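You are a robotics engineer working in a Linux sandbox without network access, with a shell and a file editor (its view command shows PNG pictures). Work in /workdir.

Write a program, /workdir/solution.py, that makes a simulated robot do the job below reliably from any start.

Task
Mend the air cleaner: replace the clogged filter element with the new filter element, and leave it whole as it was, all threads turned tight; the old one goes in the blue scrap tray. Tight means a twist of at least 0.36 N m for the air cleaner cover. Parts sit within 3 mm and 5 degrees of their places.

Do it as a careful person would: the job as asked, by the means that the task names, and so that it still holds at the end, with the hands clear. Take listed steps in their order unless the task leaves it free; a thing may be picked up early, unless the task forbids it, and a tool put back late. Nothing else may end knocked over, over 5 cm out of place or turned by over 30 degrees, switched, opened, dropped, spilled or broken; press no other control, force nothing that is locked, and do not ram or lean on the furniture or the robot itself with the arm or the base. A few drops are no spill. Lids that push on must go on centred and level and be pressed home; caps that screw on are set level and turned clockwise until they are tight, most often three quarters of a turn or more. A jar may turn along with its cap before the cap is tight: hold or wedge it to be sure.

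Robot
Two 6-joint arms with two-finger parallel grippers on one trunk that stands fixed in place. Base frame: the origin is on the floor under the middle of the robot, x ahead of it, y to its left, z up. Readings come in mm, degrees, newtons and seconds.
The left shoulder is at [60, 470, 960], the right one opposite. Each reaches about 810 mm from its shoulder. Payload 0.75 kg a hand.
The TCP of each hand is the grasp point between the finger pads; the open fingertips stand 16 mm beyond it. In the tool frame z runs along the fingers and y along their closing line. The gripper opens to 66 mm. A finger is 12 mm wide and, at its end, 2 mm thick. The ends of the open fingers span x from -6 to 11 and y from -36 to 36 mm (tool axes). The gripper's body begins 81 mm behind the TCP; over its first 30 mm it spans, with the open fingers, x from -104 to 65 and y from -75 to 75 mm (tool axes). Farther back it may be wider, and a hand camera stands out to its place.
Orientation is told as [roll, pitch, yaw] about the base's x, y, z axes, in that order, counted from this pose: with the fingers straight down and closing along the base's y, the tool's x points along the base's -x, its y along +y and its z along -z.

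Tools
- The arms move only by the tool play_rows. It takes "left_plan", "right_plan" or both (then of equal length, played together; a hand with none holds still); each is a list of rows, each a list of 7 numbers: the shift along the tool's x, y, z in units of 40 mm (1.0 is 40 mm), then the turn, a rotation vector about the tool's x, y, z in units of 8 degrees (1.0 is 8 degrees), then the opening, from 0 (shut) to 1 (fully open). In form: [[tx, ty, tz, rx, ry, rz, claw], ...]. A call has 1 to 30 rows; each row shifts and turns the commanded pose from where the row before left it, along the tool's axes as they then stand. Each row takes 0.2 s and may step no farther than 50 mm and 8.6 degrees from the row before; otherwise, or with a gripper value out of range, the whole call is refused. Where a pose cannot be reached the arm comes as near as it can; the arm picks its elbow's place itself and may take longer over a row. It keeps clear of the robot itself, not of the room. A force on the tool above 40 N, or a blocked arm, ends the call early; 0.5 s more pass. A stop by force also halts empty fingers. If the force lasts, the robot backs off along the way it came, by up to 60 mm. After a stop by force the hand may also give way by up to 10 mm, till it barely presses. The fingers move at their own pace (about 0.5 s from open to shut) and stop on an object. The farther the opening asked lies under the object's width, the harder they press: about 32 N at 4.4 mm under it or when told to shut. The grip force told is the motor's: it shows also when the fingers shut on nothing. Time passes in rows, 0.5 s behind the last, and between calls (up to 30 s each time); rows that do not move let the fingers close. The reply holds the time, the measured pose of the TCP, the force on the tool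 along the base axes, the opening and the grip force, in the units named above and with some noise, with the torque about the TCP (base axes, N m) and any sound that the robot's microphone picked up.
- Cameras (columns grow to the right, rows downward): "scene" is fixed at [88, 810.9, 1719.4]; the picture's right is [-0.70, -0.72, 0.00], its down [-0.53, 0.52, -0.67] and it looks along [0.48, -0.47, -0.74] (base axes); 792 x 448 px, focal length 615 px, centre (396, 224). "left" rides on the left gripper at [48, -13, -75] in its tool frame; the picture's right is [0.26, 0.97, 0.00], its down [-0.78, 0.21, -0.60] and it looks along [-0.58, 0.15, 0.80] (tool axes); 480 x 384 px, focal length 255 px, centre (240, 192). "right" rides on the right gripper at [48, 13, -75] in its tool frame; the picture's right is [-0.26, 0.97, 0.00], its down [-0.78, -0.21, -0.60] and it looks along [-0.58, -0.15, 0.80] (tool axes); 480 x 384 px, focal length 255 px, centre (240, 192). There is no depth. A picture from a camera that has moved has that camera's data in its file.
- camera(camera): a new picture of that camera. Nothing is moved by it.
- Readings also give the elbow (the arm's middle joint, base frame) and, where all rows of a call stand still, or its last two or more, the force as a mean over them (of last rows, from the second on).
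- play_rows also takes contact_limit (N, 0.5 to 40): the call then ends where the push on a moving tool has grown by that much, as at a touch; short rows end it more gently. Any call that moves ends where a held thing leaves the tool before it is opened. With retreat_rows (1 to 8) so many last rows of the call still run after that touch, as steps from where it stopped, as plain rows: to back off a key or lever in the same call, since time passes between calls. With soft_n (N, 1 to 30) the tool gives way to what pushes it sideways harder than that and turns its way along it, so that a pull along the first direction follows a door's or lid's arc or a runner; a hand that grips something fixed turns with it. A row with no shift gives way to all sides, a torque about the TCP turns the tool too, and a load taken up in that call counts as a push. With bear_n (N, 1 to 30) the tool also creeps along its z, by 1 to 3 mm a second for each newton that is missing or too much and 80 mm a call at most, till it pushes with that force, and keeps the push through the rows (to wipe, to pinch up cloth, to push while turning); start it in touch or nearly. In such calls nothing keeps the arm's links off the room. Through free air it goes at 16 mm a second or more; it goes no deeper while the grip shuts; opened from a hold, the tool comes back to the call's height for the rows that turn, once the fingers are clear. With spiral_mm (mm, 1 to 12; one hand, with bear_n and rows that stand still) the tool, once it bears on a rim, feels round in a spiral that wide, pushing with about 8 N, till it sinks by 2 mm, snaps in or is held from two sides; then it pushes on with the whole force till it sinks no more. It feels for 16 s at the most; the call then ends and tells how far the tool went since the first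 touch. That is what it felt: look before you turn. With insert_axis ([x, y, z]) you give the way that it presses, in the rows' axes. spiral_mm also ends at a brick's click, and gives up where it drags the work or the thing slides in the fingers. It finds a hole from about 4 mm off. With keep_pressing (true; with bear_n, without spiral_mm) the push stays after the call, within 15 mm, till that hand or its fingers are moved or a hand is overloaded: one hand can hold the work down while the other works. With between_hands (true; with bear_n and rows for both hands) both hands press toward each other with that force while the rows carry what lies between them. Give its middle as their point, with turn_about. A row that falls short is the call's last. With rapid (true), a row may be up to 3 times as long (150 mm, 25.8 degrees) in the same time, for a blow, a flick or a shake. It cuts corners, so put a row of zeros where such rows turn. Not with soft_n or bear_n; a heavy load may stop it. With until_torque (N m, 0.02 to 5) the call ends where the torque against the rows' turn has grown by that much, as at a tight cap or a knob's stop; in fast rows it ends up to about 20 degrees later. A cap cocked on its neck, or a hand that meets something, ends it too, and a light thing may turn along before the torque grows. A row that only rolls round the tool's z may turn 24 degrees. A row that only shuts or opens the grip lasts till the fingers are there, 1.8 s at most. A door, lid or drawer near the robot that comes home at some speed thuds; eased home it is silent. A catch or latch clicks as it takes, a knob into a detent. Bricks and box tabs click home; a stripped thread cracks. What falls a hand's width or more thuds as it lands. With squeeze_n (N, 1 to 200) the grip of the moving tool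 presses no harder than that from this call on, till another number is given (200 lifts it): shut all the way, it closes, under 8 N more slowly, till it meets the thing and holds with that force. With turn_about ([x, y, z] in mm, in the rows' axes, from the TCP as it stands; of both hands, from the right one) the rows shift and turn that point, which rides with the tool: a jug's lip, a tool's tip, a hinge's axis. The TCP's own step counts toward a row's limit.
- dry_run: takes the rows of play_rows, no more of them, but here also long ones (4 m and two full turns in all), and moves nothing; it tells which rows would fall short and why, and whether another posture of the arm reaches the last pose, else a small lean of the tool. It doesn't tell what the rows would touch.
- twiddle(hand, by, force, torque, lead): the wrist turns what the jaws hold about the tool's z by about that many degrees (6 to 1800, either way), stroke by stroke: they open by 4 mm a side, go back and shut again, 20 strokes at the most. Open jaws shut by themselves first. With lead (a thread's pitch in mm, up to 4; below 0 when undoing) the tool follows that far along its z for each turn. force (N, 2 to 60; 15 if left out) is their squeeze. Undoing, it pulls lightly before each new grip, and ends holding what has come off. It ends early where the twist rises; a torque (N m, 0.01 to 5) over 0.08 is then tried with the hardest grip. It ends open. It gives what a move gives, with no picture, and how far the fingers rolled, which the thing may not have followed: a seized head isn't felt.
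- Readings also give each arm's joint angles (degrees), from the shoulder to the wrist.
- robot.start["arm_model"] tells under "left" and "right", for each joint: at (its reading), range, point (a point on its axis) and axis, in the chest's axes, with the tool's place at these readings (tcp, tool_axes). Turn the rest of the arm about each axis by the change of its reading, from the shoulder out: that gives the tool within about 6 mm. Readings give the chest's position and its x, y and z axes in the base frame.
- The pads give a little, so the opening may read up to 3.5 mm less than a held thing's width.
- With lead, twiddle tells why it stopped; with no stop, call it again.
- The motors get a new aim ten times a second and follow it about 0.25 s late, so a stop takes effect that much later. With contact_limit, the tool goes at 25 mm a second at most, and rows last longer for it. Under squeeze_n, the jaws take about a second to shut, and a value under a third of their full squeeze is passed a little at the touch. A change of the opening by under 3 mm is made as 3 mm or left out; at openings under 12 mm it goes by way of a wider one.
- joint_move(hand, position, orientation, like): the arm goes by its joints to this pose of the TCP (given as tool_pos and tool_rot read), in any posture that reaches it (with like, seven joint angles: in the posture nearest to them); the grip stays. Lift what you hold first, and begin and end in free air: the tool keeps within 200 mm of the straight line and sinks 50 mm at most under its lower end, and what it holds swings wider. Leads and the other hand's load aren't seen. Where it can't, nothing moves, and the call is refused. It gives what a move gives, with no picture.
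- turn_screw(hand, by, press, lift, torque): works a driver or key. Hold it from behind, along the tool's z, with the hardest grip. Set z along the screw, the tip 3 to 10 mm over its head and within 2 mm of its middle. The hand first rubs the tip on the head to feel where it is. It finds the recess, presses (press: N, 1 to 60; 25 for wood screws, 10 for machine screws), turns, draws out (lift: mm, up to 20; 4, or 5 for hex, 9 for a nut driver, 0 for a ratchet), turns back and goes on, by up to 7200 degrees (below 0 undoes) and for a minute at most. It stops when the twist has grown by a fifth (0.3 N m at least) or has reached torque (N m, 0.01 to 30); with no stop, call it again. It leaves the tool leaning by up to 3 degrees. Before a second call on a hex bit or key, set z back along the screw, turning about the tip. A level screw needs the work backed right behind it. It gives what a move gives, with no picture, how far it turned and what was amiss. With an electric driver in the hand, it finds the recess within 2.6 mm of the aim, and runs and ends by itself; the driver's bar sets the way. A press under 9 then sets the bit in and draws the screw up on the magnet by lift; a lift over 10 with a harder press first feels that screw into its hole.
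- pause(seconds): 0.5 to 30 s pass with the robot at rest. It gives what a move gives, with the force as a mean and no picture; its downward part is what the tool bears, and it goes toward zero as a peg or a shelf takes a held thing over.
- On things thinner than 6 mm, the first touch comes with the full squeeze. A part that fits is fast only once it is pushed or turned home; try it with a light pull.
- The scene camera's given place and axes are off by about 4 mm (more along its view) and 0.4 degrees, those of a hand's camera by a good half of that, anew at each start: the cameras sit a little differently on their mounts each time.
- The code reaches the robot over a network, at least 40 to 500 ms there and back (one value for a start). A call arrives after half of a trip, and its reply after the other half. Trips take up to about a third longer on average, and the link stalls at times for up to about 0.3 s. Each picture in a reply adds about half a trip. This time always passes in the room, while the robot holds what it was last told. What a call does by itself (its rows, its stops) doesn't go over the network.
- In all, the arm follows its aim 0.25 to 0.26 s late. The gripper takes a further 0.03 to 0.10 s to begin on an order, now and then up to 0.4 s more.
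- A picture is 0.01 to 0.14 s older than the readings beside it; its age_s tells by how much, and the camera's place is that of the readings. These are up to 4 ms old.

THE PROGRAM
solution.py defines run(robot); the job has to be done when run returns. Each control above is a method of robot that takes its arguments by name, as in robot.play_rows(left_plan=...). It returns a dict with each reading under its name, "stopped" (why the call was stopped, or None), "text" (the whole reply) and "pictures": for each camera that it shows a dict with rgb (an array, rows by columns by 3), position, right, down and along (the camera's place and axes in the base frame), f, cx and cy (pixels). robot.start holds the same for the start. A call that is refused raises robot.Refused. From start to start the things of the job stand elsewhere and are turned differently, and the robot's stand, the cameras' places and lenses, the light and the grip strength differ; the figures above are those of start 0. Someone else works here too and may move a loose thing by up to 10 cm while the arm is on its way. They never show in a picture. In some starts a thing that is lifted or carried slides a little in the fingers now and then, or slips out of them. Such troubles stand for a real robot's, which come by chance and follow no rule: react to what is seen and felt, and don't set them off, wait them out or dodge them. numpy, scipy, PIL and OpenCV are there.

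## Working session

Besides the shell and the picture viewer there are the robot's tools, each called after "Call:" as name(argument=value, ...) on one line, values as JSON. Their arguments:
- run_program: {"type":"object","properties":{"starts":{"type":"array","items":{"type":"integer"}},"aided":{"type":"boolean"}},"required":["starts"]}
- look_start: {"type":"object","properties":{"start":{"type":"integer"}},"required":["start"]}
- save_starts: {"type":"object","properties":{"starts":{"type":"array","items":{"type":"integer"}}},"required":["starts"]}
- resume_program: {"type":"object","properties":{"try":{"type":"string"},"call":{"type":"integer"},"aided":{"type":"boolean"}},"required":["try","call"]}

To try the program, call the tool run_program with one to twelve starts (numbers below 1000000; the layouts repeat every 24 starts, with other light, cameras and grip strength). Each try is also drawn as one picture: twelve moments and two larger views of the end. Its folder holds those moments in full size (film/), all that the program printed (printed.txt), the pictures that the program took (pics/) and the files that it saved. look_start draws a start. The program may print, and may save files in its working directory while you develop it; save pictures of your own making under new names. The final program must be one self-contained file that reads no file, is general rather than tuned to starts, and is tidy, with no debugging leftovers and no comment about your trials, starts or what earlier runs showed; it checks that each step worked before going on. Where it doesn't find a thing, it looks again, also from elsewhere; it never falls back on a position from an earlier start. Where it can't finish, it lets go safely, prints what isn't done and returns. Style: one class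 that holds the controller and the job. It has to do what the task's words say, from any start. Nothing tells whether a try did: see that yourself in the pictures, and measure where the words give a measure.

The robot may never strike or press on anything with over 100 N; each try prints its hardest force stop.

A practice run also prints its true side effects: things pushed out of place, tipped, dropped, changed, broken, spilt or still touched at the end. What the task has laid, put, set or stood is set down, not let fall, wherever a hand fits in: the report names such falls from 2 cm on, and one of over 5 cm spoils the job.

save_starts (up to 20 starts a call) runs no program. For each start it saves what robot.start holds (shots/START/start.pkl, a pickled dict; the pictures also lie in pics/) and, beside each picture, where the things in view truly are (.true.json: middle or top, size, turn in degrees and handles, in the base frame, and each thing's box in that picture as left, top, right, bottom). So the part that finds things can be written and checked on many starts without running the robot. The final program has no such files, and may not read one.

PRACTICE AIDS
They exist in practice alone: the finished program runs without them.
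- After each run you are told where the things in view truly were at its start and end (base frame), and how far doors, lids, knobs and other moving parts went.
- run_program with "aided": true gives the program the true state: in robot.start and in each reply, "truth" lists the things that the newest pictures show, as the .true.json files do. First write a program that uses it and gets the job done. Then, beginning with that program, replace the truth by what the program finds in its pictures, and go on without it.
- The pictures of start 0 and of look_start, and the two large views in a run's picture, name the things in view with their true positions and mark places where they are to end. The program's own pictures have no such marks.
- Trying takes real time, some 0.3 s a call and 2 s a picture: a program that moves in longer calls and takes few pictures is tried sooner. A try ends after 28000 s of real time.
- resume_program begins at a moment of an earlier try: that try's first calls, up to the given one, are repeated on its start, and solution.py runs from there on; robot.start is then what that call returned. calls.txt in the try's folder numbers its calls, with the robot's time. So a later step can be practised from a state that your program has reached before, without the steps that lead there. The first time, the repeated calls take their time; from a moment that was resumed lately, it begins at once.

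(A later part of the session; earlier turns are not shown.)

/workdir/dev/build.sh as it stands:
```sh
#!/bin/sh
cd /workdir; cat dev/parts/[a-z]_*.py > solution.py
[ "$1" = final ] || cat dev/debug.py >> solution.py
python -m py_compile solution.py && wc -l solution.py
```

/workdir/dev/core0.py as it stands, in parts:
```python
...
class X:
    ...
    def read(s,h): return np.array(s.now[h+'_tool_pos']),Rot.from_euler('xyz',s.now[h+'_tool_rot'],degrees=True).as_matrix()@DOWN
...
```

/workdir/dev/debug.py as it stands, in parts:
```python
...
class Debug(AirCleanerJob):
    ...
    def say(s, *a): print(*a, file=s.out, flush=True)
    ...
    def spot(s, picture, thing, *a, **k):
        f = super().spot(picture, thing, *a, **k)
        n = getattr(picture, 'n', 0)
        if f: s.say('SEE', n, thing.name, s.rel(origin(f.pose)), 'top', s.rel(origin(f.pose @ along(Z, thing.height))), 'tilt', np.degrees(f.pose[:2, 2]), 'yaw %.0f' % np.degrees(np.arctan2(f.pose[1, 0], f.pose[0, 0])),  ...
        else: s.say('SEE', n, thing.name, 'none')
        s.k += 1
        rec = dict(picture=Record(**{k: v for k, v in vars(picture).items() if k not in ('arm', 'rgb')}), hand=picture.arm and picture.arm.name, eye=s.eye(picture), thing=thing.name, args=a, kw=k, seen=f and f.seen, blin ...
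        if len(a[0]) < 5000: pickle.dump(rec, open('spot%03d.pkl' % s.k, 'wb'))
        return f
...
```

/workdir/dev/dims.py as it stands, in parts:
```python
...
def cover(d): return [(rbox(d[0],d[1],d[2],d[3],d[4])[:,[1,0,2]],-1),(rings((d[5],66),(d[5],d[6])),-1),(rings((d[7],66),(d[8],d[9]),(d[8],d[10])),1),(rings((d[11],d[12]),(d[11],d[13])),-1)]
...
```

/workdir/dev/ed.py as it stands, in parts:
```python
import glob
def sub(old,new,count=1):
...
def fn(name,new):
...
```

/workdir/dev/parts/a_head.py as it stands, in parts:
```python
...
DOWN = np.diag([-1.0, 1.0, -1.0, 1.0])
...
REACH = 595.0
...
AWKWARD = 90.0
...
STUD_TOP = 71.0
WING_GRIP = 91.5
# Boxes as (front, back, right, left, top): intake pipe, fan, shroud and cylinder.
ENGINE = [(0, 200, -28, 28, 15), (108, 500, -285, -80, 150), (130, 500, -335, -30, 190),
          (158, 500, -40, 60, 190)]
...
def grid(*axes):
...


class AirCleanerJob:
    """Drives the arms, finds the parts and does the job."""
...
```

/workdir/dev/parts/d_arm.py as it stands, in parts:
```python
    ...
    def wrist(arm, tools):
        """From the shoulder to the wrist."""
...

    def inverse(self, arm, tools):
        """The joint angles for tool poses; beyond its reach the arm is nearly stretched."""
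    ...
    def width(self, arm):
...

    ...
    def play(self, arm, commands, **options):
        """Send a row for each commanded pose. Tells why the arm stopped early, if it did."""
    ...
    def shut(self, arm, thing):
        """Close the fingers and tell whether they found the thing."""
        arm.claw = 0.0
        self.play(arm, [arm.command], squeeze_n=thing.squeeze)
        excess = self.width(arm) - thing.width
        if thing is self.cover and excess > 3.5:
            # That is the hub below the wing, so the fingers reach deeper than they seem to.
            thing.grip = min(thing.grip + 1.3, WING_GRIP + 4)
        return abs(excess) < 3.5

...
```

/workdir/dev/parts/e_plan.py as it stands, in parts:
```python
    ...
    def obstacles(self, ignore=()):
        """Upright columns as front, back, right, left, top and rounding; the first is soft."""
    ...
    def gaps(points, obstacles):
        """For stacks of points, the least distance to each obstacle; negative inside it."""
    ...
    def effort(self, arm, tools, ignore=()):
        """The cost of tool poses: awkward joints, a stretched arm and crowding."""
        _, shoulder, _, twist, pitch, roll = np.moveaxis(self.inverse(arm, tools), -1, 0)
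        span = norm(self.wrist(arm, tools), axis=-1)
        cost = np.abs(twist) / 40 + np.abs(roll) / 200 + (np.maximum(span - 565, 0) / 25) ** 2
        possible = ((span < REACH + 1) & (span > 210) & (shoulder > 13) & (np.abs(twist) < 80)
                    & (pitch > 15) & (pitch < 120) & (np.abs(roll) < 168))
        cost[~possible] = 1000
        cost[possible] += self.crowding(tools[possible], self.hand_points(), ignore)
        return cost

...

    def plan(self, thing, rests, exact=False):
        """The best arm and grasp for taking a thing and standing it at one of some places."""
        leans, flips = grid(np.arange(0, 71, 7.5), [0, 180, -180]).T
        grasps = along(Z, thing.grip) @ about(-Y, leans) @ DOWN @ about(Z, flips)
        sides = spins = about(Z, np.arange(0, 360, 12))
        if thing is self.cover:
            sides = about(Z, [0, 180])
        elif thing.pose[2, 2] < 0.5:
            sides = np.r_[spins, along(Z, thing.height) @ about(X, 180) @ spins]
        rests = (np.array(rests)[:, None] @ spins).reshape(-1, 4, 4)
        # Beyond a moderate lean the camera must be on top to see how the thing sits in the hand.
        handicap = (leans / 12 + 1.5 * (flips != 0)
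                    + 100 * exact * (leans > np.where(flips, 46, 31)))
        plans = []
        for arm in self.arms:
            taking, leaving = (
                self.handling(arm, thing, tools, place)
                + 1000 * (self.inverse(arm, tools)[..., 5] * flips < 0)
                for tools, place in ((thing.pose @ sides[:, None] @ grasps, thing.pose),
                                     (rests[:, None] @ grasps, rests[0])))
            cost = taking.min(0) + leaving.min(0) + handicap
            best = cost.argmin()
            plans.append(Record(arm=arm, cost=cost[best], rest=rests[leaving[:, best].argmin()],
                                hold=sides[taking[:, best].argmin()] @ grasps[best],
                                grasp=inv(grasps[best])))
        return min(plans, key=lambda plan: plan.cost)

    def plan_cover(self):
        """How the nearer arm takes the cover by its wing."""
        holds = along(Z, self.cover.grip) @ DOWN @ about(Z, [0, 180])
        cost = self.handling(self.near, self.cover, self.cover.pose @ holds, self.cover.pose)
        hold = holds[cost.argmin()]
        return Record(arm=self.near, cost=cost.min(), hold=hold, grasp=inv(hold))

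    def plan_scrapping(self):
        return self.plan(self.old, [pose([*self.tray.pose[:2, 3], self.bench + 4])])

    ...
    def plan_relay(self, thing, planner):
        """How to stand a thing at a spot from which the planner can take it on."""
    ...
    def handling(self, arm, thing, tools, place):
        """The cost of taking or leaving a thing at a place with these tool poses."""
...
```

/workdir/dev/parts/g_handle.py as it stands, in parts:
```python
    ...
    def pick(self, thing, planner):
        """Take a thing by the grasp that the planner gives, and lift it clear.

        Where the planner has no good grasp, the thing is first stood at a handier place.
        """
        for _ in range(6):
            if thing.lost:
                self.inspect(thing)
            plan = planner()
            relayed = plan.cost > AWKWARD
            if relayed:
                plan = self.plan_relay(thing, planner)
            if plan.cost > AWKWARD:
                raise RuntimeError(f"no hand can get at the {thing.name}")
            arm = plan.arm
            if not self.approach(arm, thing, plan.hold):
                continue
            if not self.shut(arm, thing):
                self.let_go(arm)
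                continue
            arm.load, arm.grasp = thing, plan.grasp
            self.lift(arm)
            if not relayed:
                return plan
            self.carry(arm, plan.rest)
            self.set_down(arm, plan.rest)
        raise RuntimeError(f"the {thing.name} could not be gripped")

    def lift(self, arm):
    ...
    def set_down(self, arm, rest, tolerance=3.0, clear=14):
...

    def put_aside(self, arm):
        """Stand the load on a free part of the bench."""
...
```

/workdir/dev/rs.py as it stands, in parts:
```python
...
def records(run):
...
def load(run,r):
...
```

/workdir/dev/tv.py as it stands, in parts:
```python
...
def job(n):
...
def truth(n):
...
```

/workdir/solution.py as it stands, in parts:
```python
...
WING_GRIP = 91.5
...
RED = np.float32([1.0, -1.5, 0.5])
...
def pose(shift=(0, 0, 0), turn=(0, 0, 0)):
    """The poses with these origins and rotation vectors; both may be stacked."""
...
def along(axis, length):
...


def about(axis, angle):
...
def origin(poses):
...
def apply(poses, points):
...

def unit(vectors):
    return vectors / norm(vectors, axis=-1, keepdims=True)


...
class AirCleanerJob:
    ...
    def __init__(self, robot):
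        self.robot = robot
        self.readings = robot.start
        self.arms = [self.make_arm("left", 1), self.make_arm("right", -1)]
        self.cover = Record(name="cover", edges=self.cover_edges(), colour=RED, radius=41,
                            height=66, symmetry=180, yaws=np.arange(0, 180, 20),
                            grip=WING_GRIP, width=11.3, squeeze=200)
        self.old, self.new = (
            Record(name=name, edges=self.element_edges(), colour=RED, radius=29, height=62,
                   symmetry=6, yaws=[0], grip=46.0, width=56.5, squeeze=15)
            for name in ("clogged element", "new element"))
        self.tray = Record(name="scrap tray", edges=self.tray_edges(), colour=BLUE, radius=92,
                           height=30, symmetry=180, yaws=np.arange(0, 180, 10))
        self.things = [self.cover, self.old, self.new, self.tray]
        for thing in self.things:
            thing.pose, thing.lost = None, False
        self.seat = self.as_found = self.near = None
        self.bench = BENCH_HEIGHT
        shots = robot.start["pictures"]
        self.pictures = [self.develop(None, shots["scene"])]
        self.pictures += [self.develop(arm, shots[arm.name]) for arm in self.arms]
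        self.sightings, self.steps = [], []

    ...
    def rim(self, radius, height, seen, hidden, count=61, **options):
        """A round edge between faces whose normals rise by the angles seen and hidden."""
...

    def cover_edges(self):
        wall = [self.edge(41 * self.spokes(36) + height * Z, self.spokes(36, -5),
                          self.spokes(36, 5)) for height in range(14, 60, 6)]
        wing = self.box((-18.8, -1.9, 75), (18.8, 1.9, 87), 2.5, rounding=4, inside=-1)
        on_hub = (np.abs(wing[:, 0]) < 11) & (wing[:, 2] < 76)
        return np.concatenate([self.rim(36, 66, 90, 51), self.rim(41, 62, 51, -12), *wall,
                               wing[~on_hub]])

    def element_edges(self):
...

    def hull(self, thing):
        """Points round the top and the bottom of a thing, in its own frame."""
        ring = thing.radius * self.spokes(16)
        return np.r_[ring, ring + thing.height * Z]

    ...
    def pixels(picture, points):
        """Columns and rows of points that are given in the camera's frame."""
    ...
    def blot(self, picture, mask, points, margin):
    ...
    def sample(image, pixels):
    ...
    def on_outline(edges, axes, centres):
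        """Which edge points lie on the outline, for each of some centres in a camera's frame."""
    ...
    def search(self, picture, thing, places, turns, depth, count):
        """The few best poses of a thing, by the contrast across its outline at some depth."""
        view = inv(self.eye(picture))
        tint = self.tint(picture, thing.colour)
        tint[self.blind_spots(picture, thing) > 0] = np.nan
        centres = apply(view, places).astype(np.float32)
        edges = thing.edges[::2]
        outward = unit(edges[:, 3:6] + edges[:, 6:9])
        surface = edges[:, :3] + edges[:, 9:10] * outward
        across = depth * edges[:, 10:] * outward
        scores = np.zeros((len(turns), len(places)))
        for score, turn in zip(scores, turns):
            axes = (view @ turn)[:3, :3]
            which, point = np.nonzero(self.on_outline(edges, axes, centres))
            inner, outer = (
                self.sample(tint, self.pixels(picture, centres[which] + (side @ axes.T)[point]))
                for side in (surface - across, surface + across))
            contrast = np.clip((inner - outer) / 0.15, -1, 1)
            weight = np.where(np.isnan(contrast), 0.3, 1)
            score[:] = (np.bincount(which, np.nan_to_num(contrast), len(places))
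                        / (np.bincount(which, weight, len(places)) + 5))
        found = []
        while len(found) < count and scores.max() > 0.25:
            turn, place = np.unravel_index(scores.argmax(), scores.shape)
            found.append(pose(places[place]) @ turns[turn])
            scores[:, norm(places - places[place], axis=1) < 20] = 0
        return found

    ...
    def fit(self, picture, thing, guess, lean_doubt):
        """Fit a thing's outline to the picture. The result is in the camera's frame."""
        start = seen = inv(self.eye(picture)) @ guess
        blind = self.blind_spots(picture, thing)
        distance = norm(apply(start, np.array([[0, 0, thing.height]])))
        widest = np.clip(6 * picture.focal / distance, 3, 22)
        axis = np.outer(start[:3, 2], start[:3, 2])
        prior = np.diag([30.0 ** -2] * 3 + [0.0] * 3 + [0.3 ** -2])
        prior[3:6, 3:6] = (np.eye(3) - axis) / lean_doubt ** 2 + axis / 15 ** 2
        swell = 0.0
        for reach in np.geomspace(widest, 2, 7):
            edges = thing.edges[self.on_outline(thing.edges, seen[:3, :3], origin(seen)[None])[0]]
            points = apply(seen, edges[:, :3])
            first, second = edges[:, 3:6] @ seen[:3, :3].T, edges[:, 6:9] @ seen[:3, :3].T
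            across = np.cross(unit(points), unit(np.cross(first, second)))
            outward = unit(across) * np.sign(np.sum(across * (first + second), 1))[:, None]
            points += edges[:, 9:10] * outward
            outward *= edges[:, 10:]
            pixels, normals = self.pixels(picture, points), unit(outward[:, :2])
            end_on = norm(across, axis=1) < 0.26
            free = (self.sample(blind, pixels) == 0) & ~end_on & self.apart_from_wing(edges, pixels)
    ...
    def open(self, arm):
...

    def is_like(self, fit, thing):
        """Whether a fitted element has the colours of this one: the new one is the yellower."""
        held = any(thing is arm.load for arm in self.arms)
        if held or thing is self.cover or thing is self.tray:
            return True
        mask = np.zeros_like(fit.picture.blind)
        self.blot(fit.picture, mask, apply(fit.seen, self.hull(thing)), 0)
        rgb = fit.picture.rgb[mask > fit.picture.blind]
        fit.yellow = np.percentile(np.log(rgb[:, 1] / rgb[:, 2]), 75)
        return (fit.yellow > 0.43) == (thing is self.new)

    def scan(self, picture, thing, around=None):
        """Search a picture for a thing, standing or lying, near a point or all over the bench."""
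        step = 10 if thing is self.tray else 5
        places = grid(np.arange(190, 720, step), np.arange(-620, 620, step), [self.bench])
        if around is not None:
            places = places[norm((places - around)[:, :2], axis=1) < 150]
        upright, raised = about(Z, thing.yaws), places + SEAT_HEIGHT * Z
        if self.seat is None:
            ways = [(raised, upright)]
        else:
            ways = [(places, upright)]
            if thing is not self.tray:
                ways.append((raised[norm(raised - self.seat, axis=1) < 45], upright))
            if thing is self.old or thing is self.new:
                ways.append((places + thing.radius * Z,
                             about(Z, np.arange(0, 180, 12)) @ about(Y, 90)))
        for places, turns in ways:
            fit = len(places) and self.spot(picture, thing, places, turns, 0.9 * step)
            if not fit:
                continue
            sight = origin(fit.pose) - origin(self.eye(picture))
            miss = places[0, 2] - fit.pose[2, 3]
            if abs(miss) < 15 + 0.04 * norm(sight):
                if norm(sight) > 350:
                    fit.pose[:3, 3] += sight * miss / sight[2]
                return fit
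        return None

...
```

```bash
cd /workdir/runs/019_start56; cat ../../dev/rs.py ../../dev/tv.py; ls pics | grep png | sed -n 40,60p | tr '\n' ' '; python - <<'EOF'
import cv2,glob,numpy as np
fs=[f for f in sorted(glob.glob('pics/*_left.png')) if int(f[5:8])>=323]
out=[]
for f in fs:
    im=cv2.imread(f); r=(im[...,2].astype(int)>2*im[...,1])&(im[...,2]>90)
    if r.sum()>1500: out.append((f,r.sum()))
print(out[:8])
ims=[cv2.imread(f) for f,_ in out[:2]]
s=cv2.imread('pics/329_scene.png')[250:,300:560]; s=cv2.resize(s,(504,384))
cv2.imwrite('../../dev/a.jpg',np.hstack(ims+[s]))
EOF
```

```text
exec(open('/workdir/dev/tv.py').read())
import os
def picfile(run,n):
    calls=[l.split() for l in open(f'/workdir/runs/{run}/calls.txt')]
    cams=[int(c[0]) for c in calls if c[-1]=='camera']
    files=[f for f in sorted(glob.glob(f'/workdir/runs/{run}/pics/*.png'),key=lambda f:int(os.path.basename(f).split('_')[0])) if not os.path.basename(f).startswith('000')]
    return files[cams.index(n)]
def records(run):
    for f in sorted(glob.glob(f'/workdir/runs/{run}/spot*.pkl')):
        r=pickle.load(open(f,'rb')); r['file']=f
        if r['n']: yield r
JJ=job(1)
def load(run,r):
    "a job and a picture to re-run a sighting"
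    J=JJ; p=Record(**vars(r['picture'])); p.arm=None; p.stated=r['eye']; p.blind=r['blind']
    p.rgb=cv2.GaussianBlur(cv2.imread(picfile(run,r['n']))[:,:,::-1].astype(np.float32),(0,0),0.7)+12
    th=[t for t in J.things if t.name==r['thing']][0]
    return J,p,th
def sheet(ims,path,cols=4,k=0.8):
    ims=[cv2.resize(i,(int(480*k),int(384*k)),interpolation=cv2.INTER_AREA) for i in ims]
    ims+=[np.zeros_like(ims[0])]*(-len(ims)%cols)
    cv2.imwrite(path,np.vstack([np.hstack(ims[i:i+cols]) for i in range(0,len(ims),cols)]),[1,88])
import sys,pickle,json,time,glob,numpy as np,cv2
src=''.join(open(f).read() for f in sorted(glob.glob('/workdir/dev/parts/[a-z]_*.py')))
exec(compile(src,'all','exec'))
np.set_printoptions(precision=1,suppress=True,linewidth=200)
def job(n):
    return AirCleanerJob(Record(start=pickle.load(open(f'/workdir/shots/{n}/start.pkl','rb'))))
def truth(n):
    T={}
    for c in('scene','left','right'):
        for t in json.load(open(f'/workdir/shots/{n}/pics/000_{c}.true.json'))['things']: T[t['name']]=t
    return {k:np.r_[T[v]['centre'][:2],z] for k,v,z in(('cover','air cleaner cover',853),('new','new filter element',740),('tray','blue scrap tray',740))}
def draw(J,pic,items,size=None):
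    im=np.clip(pic.rgb-12,0,255).astype(np.uint8)[:,:,::-1].copy()
    for th,seen in items:
        e=th.edges[J.on_outline(th.edges,seen[:3,:3],origin(seen)[None])[0]]
        P=apply(seen,e[:,:3]); a,b=e[:,3:6]@seen[:3,:3].T,e[:,6:9]@seen[:3,:3].T
        o=unit(np.cross(P,np.cross(a,b))); o*=np.sign(np.sum(o*(a+b),1))[:,None]; u=J.pixels(pic,P+e[:,9:10]*o)
        for p,bl in zip(u,J.sample(pic.blind,u)): cv2.circle(im,tuple(np.clip(p.round(),-999,999).astype(int)),1 if not bl else 0,(0,255,0) if not bl else (255,0,255),-1)
    return im
293_left.png 298_left.png 323_left.png 328_right.png 329_scene.png 333_left.png 335_left.png 338_left.png 340_left.png 342_left.png 344_left.png 348_right.png 350_right.png 352_right.png 354_right.png 356_right.png 359_right.png 362_scene.png 364_left.png 368_right.png 369_scene.png [('pics/323_left.png', np.int64(99797)), ('pics/333_left.png', np.int64(97049)), ('pics/335_left.png', np.int64(88274)), ('pics/338_left.png', np.int64(100098)), ('pics/340_left.png', np.int64(85305)), ('pics/342_left.png', np.int64(84880)), ('pics/344_left.png', np.int64(97179)), ('pics/364_left.png', np.int64(101196))]
```

View /workdir/dev/a.jpg

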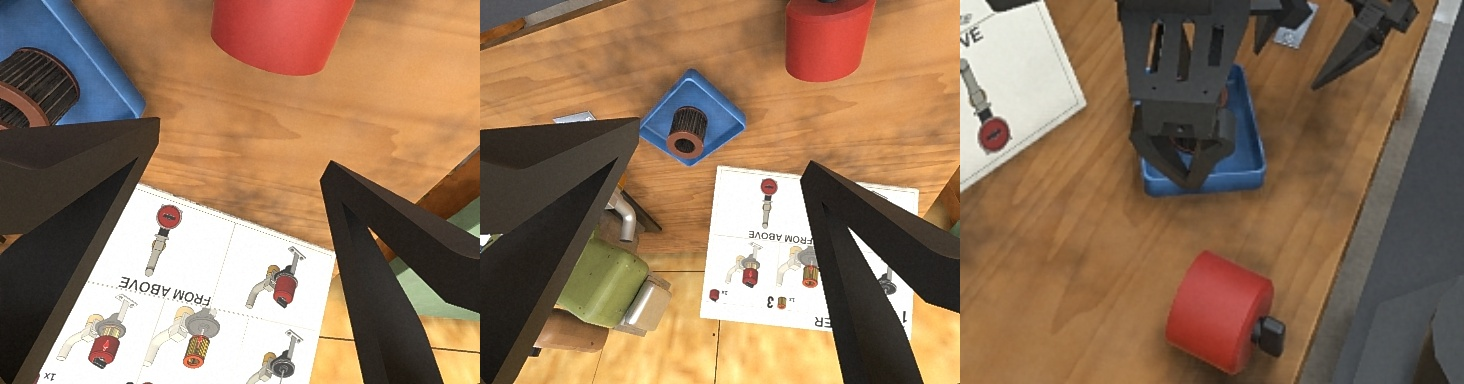

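```bash
cd /workdir/dev; cp ../solution.py good_019.py; cat > /tmp/e4.py <<'EOF'
from ed import *
sub('''def unit(vectors):''','''def lies(place):
    return place[2, 2] < 0.5


def unit(vectors):''')
sub('''        return np.concatenate([self.rim(36, 66, 90, 51), self.rim(41, 62, 51, -12), *wall,
                               wing[~on_hub]])
''','''        ends = self.rim(41, 3, 0, -90) if fallen else wing[~on_hub]
        return np.concatenate([self.rim(36, 66, 90, 51), self.rim(41, 62, 51, -12), *wall, ends])
''')
sub('''    def cover_edges(self):
''','''    def cover_edges(self, fallen):
        """On its side the cover shows its mouth, and its wing may stand any way."""
''')
sub('''        self.cover = Record(name="cover", edges=self.cover_edges(), colour=RED, radius=41,
                            height=66, symmetry=180, yaws=np.arange(0, 180, 20),
                            grip=WING_GRIP, width=11.3, squeeze=200)
''','''        self.cover = Record(name="cover", edges=self.cover_edges(False), colour=RED, radius=41,
                            height=66, symmetry=180, yaws=np.arange(0, 180, 20), squeeze=200,
                            grip=WING_GRIP, width=11.3, fallen_edges=self.cover_edges(True))
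''')
sub('''    def hull(self, thing):''','''    def is_fallen_cover(self, thing, place):
        return thing is self.cover and lies(place)

    def shape(self, thing, place):
        return thing.fallen_edges if self.is_fallen_cover(thing, place) else thing.edges

    def hull(self, thing):''')
sub('edges = thing.edges[::2]','edges = self.shape(thing, turns[0])[::2]')
sub('''        swell = 0.0
        for reach in np.geomspace(widest, 2, 7):
            edges = thing.edges[self.on_outline(thing.edges, seen[:3, :3], origin(seen)[None])[0]]
''','''        shape, swell = self.shape(thing, guess), 0.0
        for reach in np.geomspace(widest, 2, 7):
            edges = shape[self.on_outline(shape, seen[:3, :3], origin(seen)[None])[0]]
''')
fn('is_like','''
    def is_like(self, fit, thing):
        """Check a fit by its colours: the new element is the yellower, and the wing is dark."""
        if self.is_fallen_cover(thing, fit.pose):
            axis = apply(fit.seen, np.outer([73, 79, 85, -4, -10, -16], Z))
            light = self.sample(fit.picture.rgb, self.pixels(fit.picture, axis)).max(1)
            return light[:3].sum() < light[3:].sum()
        held = any(thing is arm.load for arm in self.arms)
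        if held or thing is self.cover or thing is self.tray:
            return True
        mask = np.zeros_like(fit.picture.blind)
        self.blot(fit.picture, mask, apply(fit.seen, self.hull(thing)), 0)
        rgb = fit.picture.rgb[mask > fit.picture.blind]
        fit.yellow = np.percentile(np.log(rgb[:, 1] / rgb[:, 2]), 75)
        return (fit.yellow > 0.43) == (thing is self.new)
''')
sub('''                ways.append((raised[norm(raised - self.seat, axis=1) < 45], upright))
            if thing is self.old or thing is self.new:
                ways.append((places + thing.radius * Z,
                             about(Z, np.arange(0, 180, 12)) @ about(Y, 90)))
''','''                headings = np.arange(0, 360 if thing is self.cover else 180, 12)
                ways.append((raised[norm(raised - self.seat, axis=1) < 45], upright))
                ways.append((places + thing.radius * Z, about(Z, headings) @ about(Y, 90)))
''')
EOF
PYTHONPATH=. python /tmp/e4.py; ./build.sh; cat > t6.py <<'EOF'
exec(open('/workdir/dev/rs.py').read())
run='019_start56'
R={}
for r in records(run):
    if r['n']>=283 and r['thing']=='cover': R.setdefault(r['n'],r)
ims=[]
print(sorted(R))
for n in sorted(R)[:6]:
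    J,p,th=load(run,R[n]); J.seat=np.array([370,40,853.]); J.bench=740
    t=time.time(); f=J.scan(p,th)
    print(n, f and (origin(f.pose@along(Z,47)), f.pose[:3,2], round(f.match,2), round(f.shown,2), np.sqrt(np.diag(f.spread))), '%.1f'%(time.time()-t))
EOF
python t6.py; ls ../runs/019_start56/spot* | wc -l
```

```text
1345 solution.py
[283, 287, 288, 292, 294, 296, 298, 300, 302, 305, 307, 309, 311, 313, 315, 318, 320, 324, 325, 329, 331, 333, 335, 337, 339, 342, 344, 346, 348, 350, 352, 355, 357, 361, 362, 366, 368, 370, 372, 374, 376, 379, 381, 383, 385, 387, 389, 392, 394, 398, 399, 403, 405, 407, 409, 411, 413, 416, 418, 420, 422, 424, 426, 429, 431, 435, 436, 440, 442, 444, 446, 448, 450, 453, 455, 457, 459, 461, 463, 466, 468, 472, 473, 477, 479, 481, 483, 485, 487, 490, 492, 494, 496, 498, 500, 503, 505, 509, 513, 515, 519, 523, 525, 526, 528, 530, 532, 534, 536, 538, 541, 543, 545, 547, 549, 551, 554, 556, 557, 559, 561, 563, 565, 567, 569, 572, 574, 576, 578, 580, 582, 585, 587, 588, 590, 592, 594, 596, 598, 600, 603, 605, 607, 609, 611, 613, 616]
283 (array([303.5, 446.5, 781.5]), array([ 1. , -0.1,  0. ]), np.float64(0.94), np.float64(0.5), array([0.6, 1. , 2.3, 1.9, 6.3, 7.2])) 7.9
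287 (array([279.1, 451.8, 780.5]), array([-1. ,  0.2, -0. ]), np.float64(0.89), np.float64(0.78), array([ 1.3,  1.7,  3.1, 11.4,  3. ,  3.6])) 8.5
288 (array([267.8, 450.1, 780.8]), array([-1. ,  0.1, -0. ]), np.float64(0.92), np.float64(0.92), array([ 0.9,  4. , 11. ,  9.9,  3.1,  4.1])) 8.6
292 (array([276.1, 449.3, 781.1]), array([-1. ,  0.1,  0. ]), np.float64(1.0), np.float64(0.65), array([1.1, 1.6, 2.3, 1.6, 4.6, 6.7])) 8.9
294 None 8.9
296 (array([502.2, -85.6, 781.5]), array([ 0.9, -0.4,  0. ]), np.float64(0.82), np.float64(0.38), array([ 6. ,  4.1,  7.6,  7.7,  7. , 10.7])) 8.9
204
```

```bash
cd /workdir/dev; cat > /tmp/e5.py <<'EOF'
from ed import *
fn('is_like','''
    def is_like(self, fit, thing):
        """Check a fit that another thing might give as well, by the colours within it."""
        fallen = self.is_fallen_cover(thing, fit.pose)
        if not (fallen or thing is self.old or thing is self.new):
            return True
        mask = np.zeros_like(fit.picture.blind)
        self.blot(fit.picture, mask, apply(fit.seen, self.hull(thing)), 0)
        logs = np.log(fit.picture.rgb[mask > fit.picture.blind])
        if fallen:
            return np.percentile(logs @ RED, 25) > 0.3 and self.wing_is_ahead(fit)
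        yellow = np.percentile(logs[:, 1] - logs[:, 2], 75) > 0.43
        return yellow == (thing is self.new) or any(thing is arm.load for arm in self.arms)

    def wing_is_ahead(self, fit):
        """Whether a fallen cover's black wing is at the fitted end; if unseen, it faces away."""
        ends = self.pixels(fit.picture, apply(fit.seen, np.outer([73, 79, 85, -4, -10, -16], Z)))
        rgb = self.sample(fit.picture.rgb, ends)
        black = (rgb.max(1) < 100) & (rgb[:, 0] < 1.4 * rgb[:, 1])
        black &= self.sample(fit.picture.blind, ends) == 0
        return black[:3].sum() + (fit.seen[:3, 2] @ origin(fit.seen) > 0) > black[3:].sum()
''')
EOF
PYTHONPATH=. python /tmp/e5.py; ./build.sh; cat > t6.py <<'EOF'
exec(open('/workdir/dev/rs.py').read())
run='019_start56'
R={}
for r in records(run):
    if r['n']>=283 and r['thing']=='cover': R.setdefault(r['n'],r)
old=AirCleanerJob.is_like
def lk(s,fit,thing):
    mask = np.zeros_like(fit.picture.blind)
    s.blot(fit.picture, mask, apply(fit.seen, s.hull(thing)), 0)
    logs = np.log(fit.picture.rgb[mask > fit.picture.blind])
    ends = s.pixels(fit.picture, apply(fit.seen, np.outer([73, 79, 85, -4, -10, -16], Z)))
    r=old(s,fit,thing)
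    print('   ',origin(fit.pose@along(Z,47)),fit.pose[:3,2],np.percentile(logs@RED,[10,25,50]).round(2).tolist(),s.sample(fit.picture.rgb, ends).astype(int).tolist(),r)
    return r
AirCleanerJob.is_like=lk
for n in sorted(R)[:8]:
    J,p,th=load(run,R[n]); J.seat=np.array([370,40,853.]); J.bench=740
    t=time.time(); f=J.scan(p,th)
    print(n, f and (origin(f.pose@along(Z,47)), f.pose[:3,2], round(f.match,2), round(f.shown,2)), '%.1f'%(time.time()-t))
EOF
python t6.py
```

```text
1351 solution.py
    [303.5 446.5 781.5] [ 1.  -0.1  0. ] [0.64, 0.74, 0.79] [[207, 86, 76], [191, 82, 66], [194, 138, 89], [236, 112, 103], [239, 111, 102], [237, 108, 98]] False
283 None 8.1
    [304.8 451.7 779.4] [ 1.  -0.2  0. ] [0.3, 0.43, 0.64] [[209, 162, 113], [206, 162, 113], [199, 155, 110], [141, 60, 55], [46, 47, 49], [38, 37, 38]] False
    [279.1 451.8 780.5] [-1.   0.2 -0. ] [0.3, 0.43, 0.64] [[125, 64, 62], [34, 34, 35], [40, 37, 38], [209, 162, 113], [207, 163, 114], [199, 155, 110]] True
    [302.  449.4 781. ] [ 1.  -0.1  0. ] [0.29, 0.43, 0.64] [[213, 166, 115], [208, 162, 114], [204, 160, 113], [64, 51, 53], [38, 37, 38], [41, 39, 39]] False
287 (array([279.1, 451.8, 780.5]), array([-1. ,  0.2, -0. ]), np.float64(0.89), np.float64(0.78)) 8.5
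    [267.9 450.1 780.7] [-1.   0.1 -0. ] [0.39, 0.67, 0.73] [[49, 44, 42], [49, 43, 40], [50, 46, 42], [186, 87, 78], [165, 118, 80], [165, 121, 79]] True
    [294.9 447.8 779.5] [ 1.  -0.1  0. ] [0.43, 0.68, 0.73] [[174, 95, 75], [165, 120, 80], [165, 121, 79], [55, 52, 50], [50, 45, 41], [49, 43, 41]] False
    [292.3 405.7 732.1] [ 0.1 -1.   0. ] [0.36, 0.66, 0.73] [[175, 70, 62], [165, 66, 58], [150, 87, 68], [160, 59, 46], [148, 55, 40], [103, 59, 41]] True
288 (array([267.8, 450.1, 780.8]), array([-1. ,  0.1, -0. ]), np.float64(0.92), np.float64(0.92)) 8.3
    [278.  428.5 798.1] [-0.1 -1.   0. ] [0.59, 0.76, 0.83] [[119, 86, 59], [126, 92, 67], [141, 105, 74], [229, 87, 69], [218, 108, 77], [192, 134, 88]] False
    [277.1 449.5 779.4] [-1.   0.1  0. ] [0.61, 0.76, 0.83] [[73, 66, 67], [75, 68, 70], [78, 68, 70], [220, 88, 76], [219, 85, 74], [220, 87, 73]] False
292 None 8.4
    [466.9 231.5 682.1] [-0.  0.  1.] [0.03, 0.06, 0.23] [[44, 41, 39], [54, 50, 46], [63, 54, 49], [154, 103, 85], [140, 94, 78], [103, 72, 59]] True
    [466.3 231.3 682.5] [-0.1  0.   1. ] [0.03, 0.06, 0.23] [[41, 38, 35], [50, 46, 44], [55, 50, 46], [159, 105, 85], [131, 88, 72], [111, 73, 58]] True
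294 None 8.8
    [463.5 273.1 676.9] [-0.1 -0.   1. ] [0.04, 0.07, 0.25] [[45, 43, 39], [44, 41, 38], [43, 38, 34], [166, 110, 89], [151, 102, 84], [133, 90, 75]] True
    [463.1 273.2 677.9] [-0. -0.  1.] [0.04, 0.07, 0.24] [[47, 43, 40], [49, 45, 42], [54, 48, 43], [163, 110, 89], [136, 91, 76], [115, 76, 63]] True
    [479.7 -76.2 777.8] [-0.9  0.4  0. ] [-0.16, 0.13, 0.19] [[265, 154, 77], [266, 154, 78], [266, 155, 79], [264, 164, 88], [185, 110, 66], [77, 62, 53]] False
    [509.5 -92.8 772.4] [ 0.9 -0.4  0. ] [-0.15, 0.13, 0.19] [[248, 156, 92], [111, 64, 39], [77, 62, 53], [261, 155, 80], [263, 152, 76], [266, 155, 78]] False
296 None 9.0
    [444.3 179.5 679.9] [-0.  0.  1.] [0.03, 0.05, 0.2] [[54, 51, 47], [56, 53, 49], [61, 52, 47], [120, 80, 64], [99, 68, 53], [76, 64, 57]] True
    [443.8 180.  680.8] [-0.  0.  1.] [0.03, 0.05, 0.2] [[54, 51, 47], [54, 51, 47], [61, 52, 47], [130, 88, 71], [99, 68, 53], [76, 64, 57]] True
298 None 8.7
300 None 8.7
```

```bash
cd /workdir/dev; cat > /tmp/e6.py <<'EOF'
from ed import *
sub("black = (rgb.max(1) < 100) & (rgb[:, 0] < 1.4 * rgb[:, 1])","black = (rgb.max(1) < 130) & (rgb[:, 0] < 1.4 * rgb[:, 2])")
sub('''WING_GRIP = 91.5
''','''WING_GRIP = 91.5
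FALLEN_GRIP = 88.0
''')
fn('plan','''
    def plan(self, thing, rests, exact=False):
        """The best arm and grasp for taking a thing and standing it at one of some places."""
        leans, flips = grid(np.arange(0, 76, 7.5), [0, 180, -180]).T
        grip = FALLEN_GRIP if self.is_fallen_cover(thing, thing.pose) else thing.grip
        grasps = along(Z, grip) @ about(-Y, leans) @ DOWN @ about(Z, flips)
        sides = spins = about(Z, np.arange(0, 360, 12))
        tilts = np.zeros(1)
        if lies(thing.pose):
            # It may be left tilted on its rim by so little that it rocks upright.
            tilts = np.arange(0, 1 if exact else 25, 12)
            if thing is not self.cover:
                sides = np.r_[spins, along(Z, thing.height) @ about(X, 180) @ spins]
        elif thing is self.cover:
            sides = about(Z, [0, 180])
        tilted = along(X, thing.radius) @ about(Y, tilts) @ along(X, -thing.radius)
        rests = (np.array(rests)[:, None, None] @ spins[:, None] @ tilted).reshape(-1, 4, 4)
        # Beyond a moderate lean the camera must be on top to see how the thing sits in the hand.
        handicap = (leans / 12 + 1.5 * (flips != 0)
                    + 100 * exact * (leans > np.where(flips, 46, 31)))
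        plans = []
        for arm in self.arms:
            taking, leaving = (
                self.handling(arm, thing, tools, place)
                + 1000 * (self.inverse(arm, tools)[..., 5] * flips < 0)
                for tools, place in ((thing.pose @ sides[:, None] @ grasps, thing.pose),
                                     (rests[:, None] @ grasps, rests[0])))
            leaving += 100 * (1 - rests[:, 2, 2, None])
            cost = taking.min(0) + leaving.min(0) + handicap
            best = cost.argmin()
            plans.append(Record(arm=arm, cost=cost[best], rest=rests[leaving[:, best].argmin()],
                                hold=sides[taking[:, best].argmin()] @ grasps[best],
                                grasp=inv(grasps[best])))
        return min(plans, key=lambda plan: plan.cost)
''')
EOF
PYTHONPATH=. python /tmp/e6.py; ./build.sh; cat > t7.py <<'EOF'
exec(open('/workdir/dev/tv.py').read())
kind=sys.argv[3]
rng=np.random.default_rng(int(sys.argv[1]))
for n in range(int(sys.argv[1]),int(sys.argv[2])):
    J=job(n); T=truth(n); t=time.time()
    J.seat=T['cover']; J.new.pose=pose(T['new']); J.tray.pose=pose(T['tray']); J.cover.pose=pose(J.seat)
    J.near,far=sorted(J.arms,key=lambda a:norm(a.shoulder-J.seat))
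    J.old.pose=pose(J.seat-Z); J.near.load=J.cover; J.near.grasp=inv(along(Z, WING_GRIP) @ DOWN)
    out=[]; J.carry=lambda a,r:out.append(r); J.set_down=lambda *a:None
    J.put_aside(J.near); J.near.load=None; J.cover.pose=out[0]
    J.old.pose=J.plan_scrapping().rest
    if kind=='cover': J.new.pose=pose(J.seat-Z); th=J.cover; planner=J.plan_cover
    else: th=J.new; planner=J.plan_fitting
    home=origin(th.pose).copy(); res=[]
    for h in range(0,360 if kind=='cover' else 180,60):
        h+=rng.uniform(0,60)
        ob=J.obstacles([th]); ob=ob[ob[:,4]>J.bench]
        for _ in range(50):
            c=home+np.r_[rng.uniform(-60,60,2),0]
            if J.gaps(c[None,None]+th.radius*Z,ob).min()>th.radius+15 and c[0]>265: break
        th.pose=pose(c+th.radius*Z)@about(Z,h)@about(Y,90)@along(Z,-th.height/2)
        p=planner(); tag=''
        if p.cost>AWKWARD: p=J.plan_relay(th,planner); tag='r'
        res.append('%3.0f:%s%s c%.0f l%.0f t%.0f'%(h,tag,p.arm.name[0],p.cost,np.degrees(np.arcsin(-p.grasp[0, 2])),np.degrees(np.arccos(min(1,p.rest[2,2])))))
    print(n,J.near.name[0],home[:2],' | '.join(res),'%.0fs'%(time.time()-t),flush=True)
EOF
nproc; (python t7.py 0 4 cover & python t7.py 4 8 cover & python t7.py 0 6 new & python t7.py 6 12 new; wait)
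```

```text
1359 solution.py
2
0 l [518. -96.]  38:rr c18 l60 t12 |  61:rr c22 l45 t12 | 153:l c20 l-45 t0 8s
0 l [397. 520.]  38:rl c8 l45 t12 |  61:rl c8 l45 t12 | 156:rl c11 l68 t0 | 236:rl c16 l60 t0 | 291:rl c10 l68 t0 | 311:rl c9 l53 t0 13s
4 l [380. 200.]  57:rl c17 l75 t12 |  83:rl c19 l75 t12 | 174:rl c18 l-68 t12 | 227:rl c18 l-53 t0 | 282:rl c18 l53 t0 | 330:rl c137 l75 t12 14s
6 l [ 364. -117.]  32:rr c23 l-68 t24 |  82:rr c21 l60 t12 | 121:rr c28 l-68 t24 14s
1 l [ 288. -180.]   2:rr c25 l-75 t24 | 112:r c20 l-38 t0 | 145:rr c24 l68 t12 12s
7 l [ 353. -155.]  26:rr c21 l-75 t24 |  71:l c54 l-45 t0 | 152:rr c24 l-75 t24 11s
2 r [511. -83.]  37:rl c132 l-68 t12 | 119:l c33 l-45 t0 | 152:l c36 l-45 t0 6s
5 l [314. 380.]  31:rl c19 l45 t12 |  95:rl c19 l45 t12 | 150:rl c35 l75 t24 | 193:rl c136 l75 t24 | 251:rl c21 l53 t12 | 310:rl c20 l53 t12 15s
1 l [314. 180.]  18:rl c20 l60 t0 |  67:rl c16 l53 t0 | 157:rl c125 l75 t12 | 239:rl c23 l75 t12 | 281:rl c133 l68 t12 | 343:rl c23 l75 t12 16s
3 l [384. 112.]  20:r c32 l-45 t0 |  65:l c42 l-45 t0 | 129:rl c26 l-75 t24 5s
8 l [ 358. -148.]   8:rr c21 l-60 t12 |  79:rr c20 l60 t0 | 147:r c42 l-45 t0 10s
4 l [ 546. -169.]  18:rr c18 l60 t12 | 116:r c28 l-45 t0 | 176:r c21 l-45 t0 4s
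6 l [298. 520.]  53:rl c10 l45 t12 |  63:rl c11 l45 t12 | 169:rl c135 l75 t24 | 201:rl c21 l75 t24 | 270:rl c13 l53 t12 | 324:rl c15 l60 t12 14s
2 r [ 348. -340.]  29:rr c354 l-75 t12 |  81:rr c25 l-75 t12 | 156:rr c22 l75 t0 | 233:rr c21 l-75 t12 | 245:rr c18 l60 t0 | 314:rr c24 l68 t0 13s
9 l [ 276. -174.]  17:rr c25 l-75 t24 |  79:r c21 l-45 t0 | 172:rr c25 l-75 t24 9s
5 l [ 321. -203.]  55:rr c19 l68 t12 |  87:r c23 l-45 t0 | 164:rr c23 l-68 t12 9s
10 r [ 373. -243.]   4:rr c23 l-60 t12 |  86:r c41 l-45 t0 | 168:r c29 l-45 t0 5s
3 l [330. 480.]  20:rl c16 l45 t0 | 108:rl c20 l53 t12 | 144:rl c40 l-75 t24 | 215:rl c132 l75 t12 | 252:rl c20 l68 t12 | 306:rl c18 l60 t12 11s
7 l [331. 440.]   6:rl c13 l60 t12 | 115:rl c16 l-45 t12 | 167:rl c29 l-68 t24 | 210:rl c127 l75 t24 | 272:rl c17 l68 t24 | 339:rl c11 l53 t12 11s
11 l [ 409. -143.]  15:rr c21 l-60 t12 |  85:rr c29 l68 t12 | 158:r c26 l-45 t0 6s
```

```bash
cd /workdir/dev; cat > /tmp/e7.py <<'EOF'
from ed import *
sub("grid(np.arange(0, 76, 7.5), [0, 180, -180]).T","grid(np.arange(0, 91 if lies(thing.pose) else 71, 7.5), [0, 180, -180]).T")
sub('''        tilts = np.zeros(1)
''','''        tilts = [0]
''')
sub('''            # It may be left tilted on its rim by so little that it rocks upright.
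            tilts = np.arange(0, 1 if exact else 25, 12)
''','''            # It may be left so little tilted that it rocks upright or, failing that, still lying.
            tilts = [0] if exact else [0, 12, 24, 90]
''')
EOF
PYTHONPATH=. python /tmp/e7.py; ./build.sh; python - <<'EOF'
s=open('t7.py').read()
s=s.replace('''        res.append(''','''        if lies(p.rest):
            tag+='L%.0f>'%p.cost; th.pose=p.rest; p=J.plan_relay(th,planner)
        res.append(''')
s=s.replace("        th.pose=pose(c+","        if n==8 and kind=='cover': c=np.array([283.,449,740]); h=175+(h-180)/6\n        th.pose=pose(c+")
open('t7.py','w').write(s)
EOF
(python t7.py 0 4 cover & python t7.py 4 9 cover ; wait)
```

```text
1359 solution.py
0 l [397. 520.]  38:rl c8 l45 t12 |  61:rl c8 l45 t12 | 156:rl c11 l68 t0 | 236:rl c16 l60 t0 | 291:rl c10 l68 t0 | 311:rl c9 l53 t0 6s
4 l [380. 200.]  57:rl c17 l75 t12 |  83:rl c19 l75 t12 | 174:rl c18 l-68 t12 | 227:rl c18 l-53 t0 | 282:rl c18 l53 t0 | 330:rl c31 l90 t12 7s
1 l [314. 180.]  18:rl c20 l60 t0 |  67:rl c16 l53 t0 | 157:rl c18 l83 t12 | 239:rl c21 l90 t12 | 281:rl c133 l68 t12 | 343:rl c22 l83 t12 8s
5 l [314. 380.]  31:rl c19 l45 t12 |  95:rl c19 l45 t12 | 150:rl c32 l83 t24 | 193:rl c32 l83 t24 | 251:rl c21 l53 t12 | 310:rl c20 l53 t12 9s
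2 r [ 348. -340.]  29:rr c270 l-90 t24 |  81:rr c21 l-83 t12 | 156:rr c19 l83 t0 | 233:rr c20 l83 t0 | 245:rr c18 l60 t0 | 314:rr c24 l68 t0 8s
6 l [298. 520.]  53:rl c10 l45 t12 |  63:rl c11 l45 t12 | 169:rl c78 l90 t24 | 201:rl c19 l83 t24 | 270:rl c13 l53 t12 | 324:rl c15 l60 t12 9s
3 l [330. 480.]  20:rl c16 l45 t0 | 108:rl c20 l53 t12 | 144:rl c30 l90 t24 | 215:rl c30 l90 t24 | 252:rl c20 l68 t12 | 306:rl c18 l60 t12 9s
7 l [331. 440.]   6:rl c13 l60 t12 | 115:rl c16 l-45 t12 | 167:rl c21 l83 t24 | 210:rl c24 l83 t24 | 272:rl c17 l68 t24 | 339:rl c11 l53 t12 9s
8 l [331. 460.] 148:rl c34 l83 t24 | 161:rl c85 l90 t24 | 166:rl c89 l90 t24 | 176:rl c148 l83 t24 | 190:rl c85 l90 t24 | 201:rl c34 l83 t24 9s
```

```bash
cd /workdir/dev; cat > t8.py <<'EOF'
exec(open('/workdir/dev/tv.py').read())
J=job(8); T=truth(8); J.seat=T['cover']; J.tray.pose=pose(T['tray']); arm=J.arms[0]; th=J.cover
th.pose=pose(np.array([283.,449,781]))@about(Z,174)@about(Y,90)@along(Z,-33)
sp=about(Z,np.arange(0,360,12))
for lean in (60,75,82.5,90,97):
  for flip in (0,180):
    tools=th.pose@sp@along(Z,88)@about(-Y,lean)@DOWN@about(Z,flip)
    c=J.handling(arm,th,tools,th.pose); 
    for i in {c.argmin(), int(np.argmin(tools[:,2,2]))}:
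        t=tools[i]
        print(lean,flip,i,'c %.0f'%c[i],'z',t[:3,2],'J',J.inverse(arm,t),'span %.0f'%norm(J.wrist(arm,t)),'e',[int(J.effort(arm,np.array([x]),[th])[0]) for x in (t,along(Z,50)@t,t@along(-Z,50))])
EOF
python t8.py; python -c "
import pickle; s=pickle.load(open('/workdir/shots/8/start.pkl','rb'))
for j in s['arm_model']['left']['joints'] if isinstance(s['arm_model']['left'],dict) and 'joints' in s['arm_model']['left'] else []: print(j)"
```

```text
60 0 0 c 1000 z [ 0.5 -0.1 -0.9] J [  -4.    73.8  166.9 -178.2   33.1    0.2] span 69 e [1000, 1000, 1000]
60 0 6 c 541 z [ 0.4 -0.9 -0.3] J [ 61.6  32.5 137.4 -58.1  66.1 -67.7] span 220 e [541, 1000, 502]
60 180 0 c 1000 z [ 0.5 -0.1 -0.9] J [  -4.    73.8  166.9 -178.2   33.1 -179.8] span 69 e [1000, 1000, 1000]
60 180 6 c 521 z [ 0.4 -0.9 -0.3] J [ 61.6  32.5 137.4 -58.1  66.1 112.3] span 220 e [521, 1000, 500]
75 0 0 c 1000 z [ 0.3 -0.  -1. ] J [  -4.8   82.8  157.6  -45.8    0.4 -133.1] span 118 e [1000, 1000, 1000]
75 0 5 c 280 z [ 0.2 -0.9 -0.5] J [ 49.4  45.3 137.  -52.6  60.1 -80. ] span 222 e [279, 1000, 235]
75 180 0 c 1000 z [ 0.3 -0.  -1. ] J [ -4.8  82.8 157.6 -45.8   0.4  46.9] span 118 e [1000, 1000, 1000]
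75 180 5 c 469 z [ 0.2 -0.9 -0.5] J [ 49.4  45.3 137.  -52.6  60.1 100. ] span 222 e [468, 1000, 241]
82.5 0 0 c 1000 z [ 0.1 -0.  -1. ] J [  -5.    81.6  152.5   -0.6   11.7 -178.4] span 144 e [1000, 1000, 1000]
82.5 0 4 c 245 z [ 0.1 -0.7 -0.7] J [ 40.4  55.4 139.  -49.6  52.4 -89.8] span 212 e [244, 1000, 9]
82.5 180 0 c 1000 z [ 0.1 -0.  -1. ] J [ -5.   81.6 152.5  -0.6  11.7   1.6] span 144 e [1000, 1000, 1000]
82.5 180 4 c 255 z [ 0.1 -0.7 -0.7] J [ 40.4  55.4 139.  -49.6  52.4  90.2] span 212 e [255, 1000, 213]
90 0 0 c 1000 z [ 0.  0. -1.] J [  -5.2   78.9  147.4    0.    21.5 -179.2] span 170 e [1000, 1000, 1000]
90 0 4 c 235 z [-0.1 -0.7 -0.7] J [ 35.8  55.  135.2 -42.6  54.9 -98.9] span 231 e [234, 2, 3]
90 180 0 c 1000 z [ 0.  0. -1.] J [ -5.2  78.9 147.4  -0.   21.5   0.8] span 170 e [1000, 1000, 1000]
90 180 4 c 244 z [-0.1 -0.7 -0.7] J [ 35.8  55.  135.2 -42.6  54.9  81.1] span 231 e [243, 3, 9]
97 0 0 c 1000 z [-0.1  0.  -1. ] J [  -5.3   75.4  142.6    0.2   29.8 -179.4] span 194 e [1000, 1000, 1000]
97 0 2 c 9 z [-0.2 -0.4 -0.9] J [  17.3   68.8  139.4  -30.1   40.1 -128.6] span 210 e [8, 1, 1]
97 180 0 c 1000 z [-0.1  0.  -1. ] J [ -5.3  75.4 142.6   0.2  29.8   0.6] span 194 e [1000, 1000, 0]
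97 180 2 c 16 z [-0.2 -0.4 -0.9] J [ 17.3  68.8 139.4 -30.1  40.1  51.4] span 210 e [15, 1, 0]
```

```bash
cd /workdir/dev; cat > /tmp/e8.py <<'EOF'
from ed import *
sub('''        cost = np.abs(twist) / 40 + np.abs(roll) / 200 + (np.maximum(span - 565, 0) / 25) ** 2
        possible = ((span < REACH + 1) & (span > 210)''','''        cost = (np.abs(twist) / 40 + np.abs(roll) / 200 + (np.maximum(span - 565, 0) / 25) ** 2
                + (np.maximum(215 - span, 0) / 10) ** 2)
        possible = ((span < REACH + 1) & (span > 160)''')
sub('awkward joints, a stretched arm and crowding','awkward joints, a stretched or folded arm, and crowding')
sub('''        arm.claw = 0.0
        self.play(arm, [arm.command], squeeze_n=thing.squeeze)
        excess = self.width(arm) - thing.width
''','''        arm.claw = 0.0
        self.play(arm, [arm.command], squeeze_n=thing.squeeze)
        excess = self.width(arm) - thing.width
        if self.is_fallen_cover(thing, thing.pose):
            return -3.5 < excess < 38
''')
sub('''            self.set_down(arm, plan.rest)
        raise''','''            self.set_down(arm, plan.rest)
            thing.lost = True
        raise''')
sub("f.count, getattr(f, 'yellow', 0))","f.count, 0)")
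sub("fit.yellow","yellow",0) if 'fit.yellow' in open('parts/f_find.py').read() else None
EOF
PYTHONPATH=. python /tmp/e8.py; python t7.py 8 9 cover
cat > resume_dbg.py <<'EOF'


# ---- resume helper (practice only)
def run(robot):
    import json
    class R:
        Refused = robot.Refused
        def __getattr__(s, k): return getattr(robot, k)
    r = R(); st = dict(robot.start)
    st['pictures'] = {c: robot.camera(camera=c)['pictures'][c] for c in ('scene', 'left', 'right')}
    r.start = st
    job = Debug(r)
    SETUP
    try:
        job.run_steps()
    except Exception:
        job.say(traceback.format_exc()); print(traceback.format_exc()[-600:])
EOF
grep -E "^CAL" ../runs/019_start56/out.txt | awk '/right/{r=$0} /left/{l=$0} END{print r; print l}'; grep -E "SEE .* (scrap tray|clogged)" ../runs/019_start56/out.txt | tail -5 | cut -c1-140
```

```text
8 l [331. 460.] 148:rl c34 l83 t24 | 163:rl c39 l83 t24 | 169:rl c47 l83 t24 | 180:rl c89 l90 t24 | 187:rl c39 l83 t24 | 199:rl c34 l83 t24 9s
CAL [359.7  45.5 848.6] right [-0.  -0.1  0.5  1.9  0.8 -3.3 -0.  -2.1 -2.   0.2  0.  -0. ] rms 0.44 max 0.9
CAL [371.8  37.6 853.3] left [-1.7 -0.2 -0.   2.8 -2.1 -2.4 -1.2 -0.8  1.8  0.3  0.   0. ] rms 0.44 max 1.1
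SEE 140 clogged element [ 0.2  0.1 -2. ] top [ 0.2  0.1 60. ] tilt [0. 0.] yaw 0 m 0.97 s 0.97 n 107 y 0.21 sd [ 0.3  0.2  0.5  0.2  9.  12.
SEE 144 clogged element [ 0.4  0.3 -2.5] top [ 0.4  0.3 59.5] tilt [-0. -0.] yaw -0 m 0.99 s 0.99 n 109 y 0.23 sd [ 0.3  0.2  0.3  0.2  8.9 
SEE 161 clogged element [ 23.1 203.1 -43. ] top [ 22.4 204.2  19. ] tilt [-0.7  1. ] yaw -36 m 0.99 s 0.77 n 85 y 0.00 sd [ 0.2  0.1  0.2  0
SEE 166 clogged element [ 19.7 207.9 -74.1] top [ 22.2 205.7 -12.2] tilt [ 2.3 -2.1] yaw -36 m 0.97 s 0.76 n 84 y 0.00 sd [ 0.2  0.1  0.2  0
SEE 193 clogged element [  20.9  206.2 -110.6] top [ 20.9 206.4 -48.6] tilt [-0.   0.2] yaw -36 m 0.99 s 0.99 n 110 y 0.22 sd [ 0.3  0.2  0.
```

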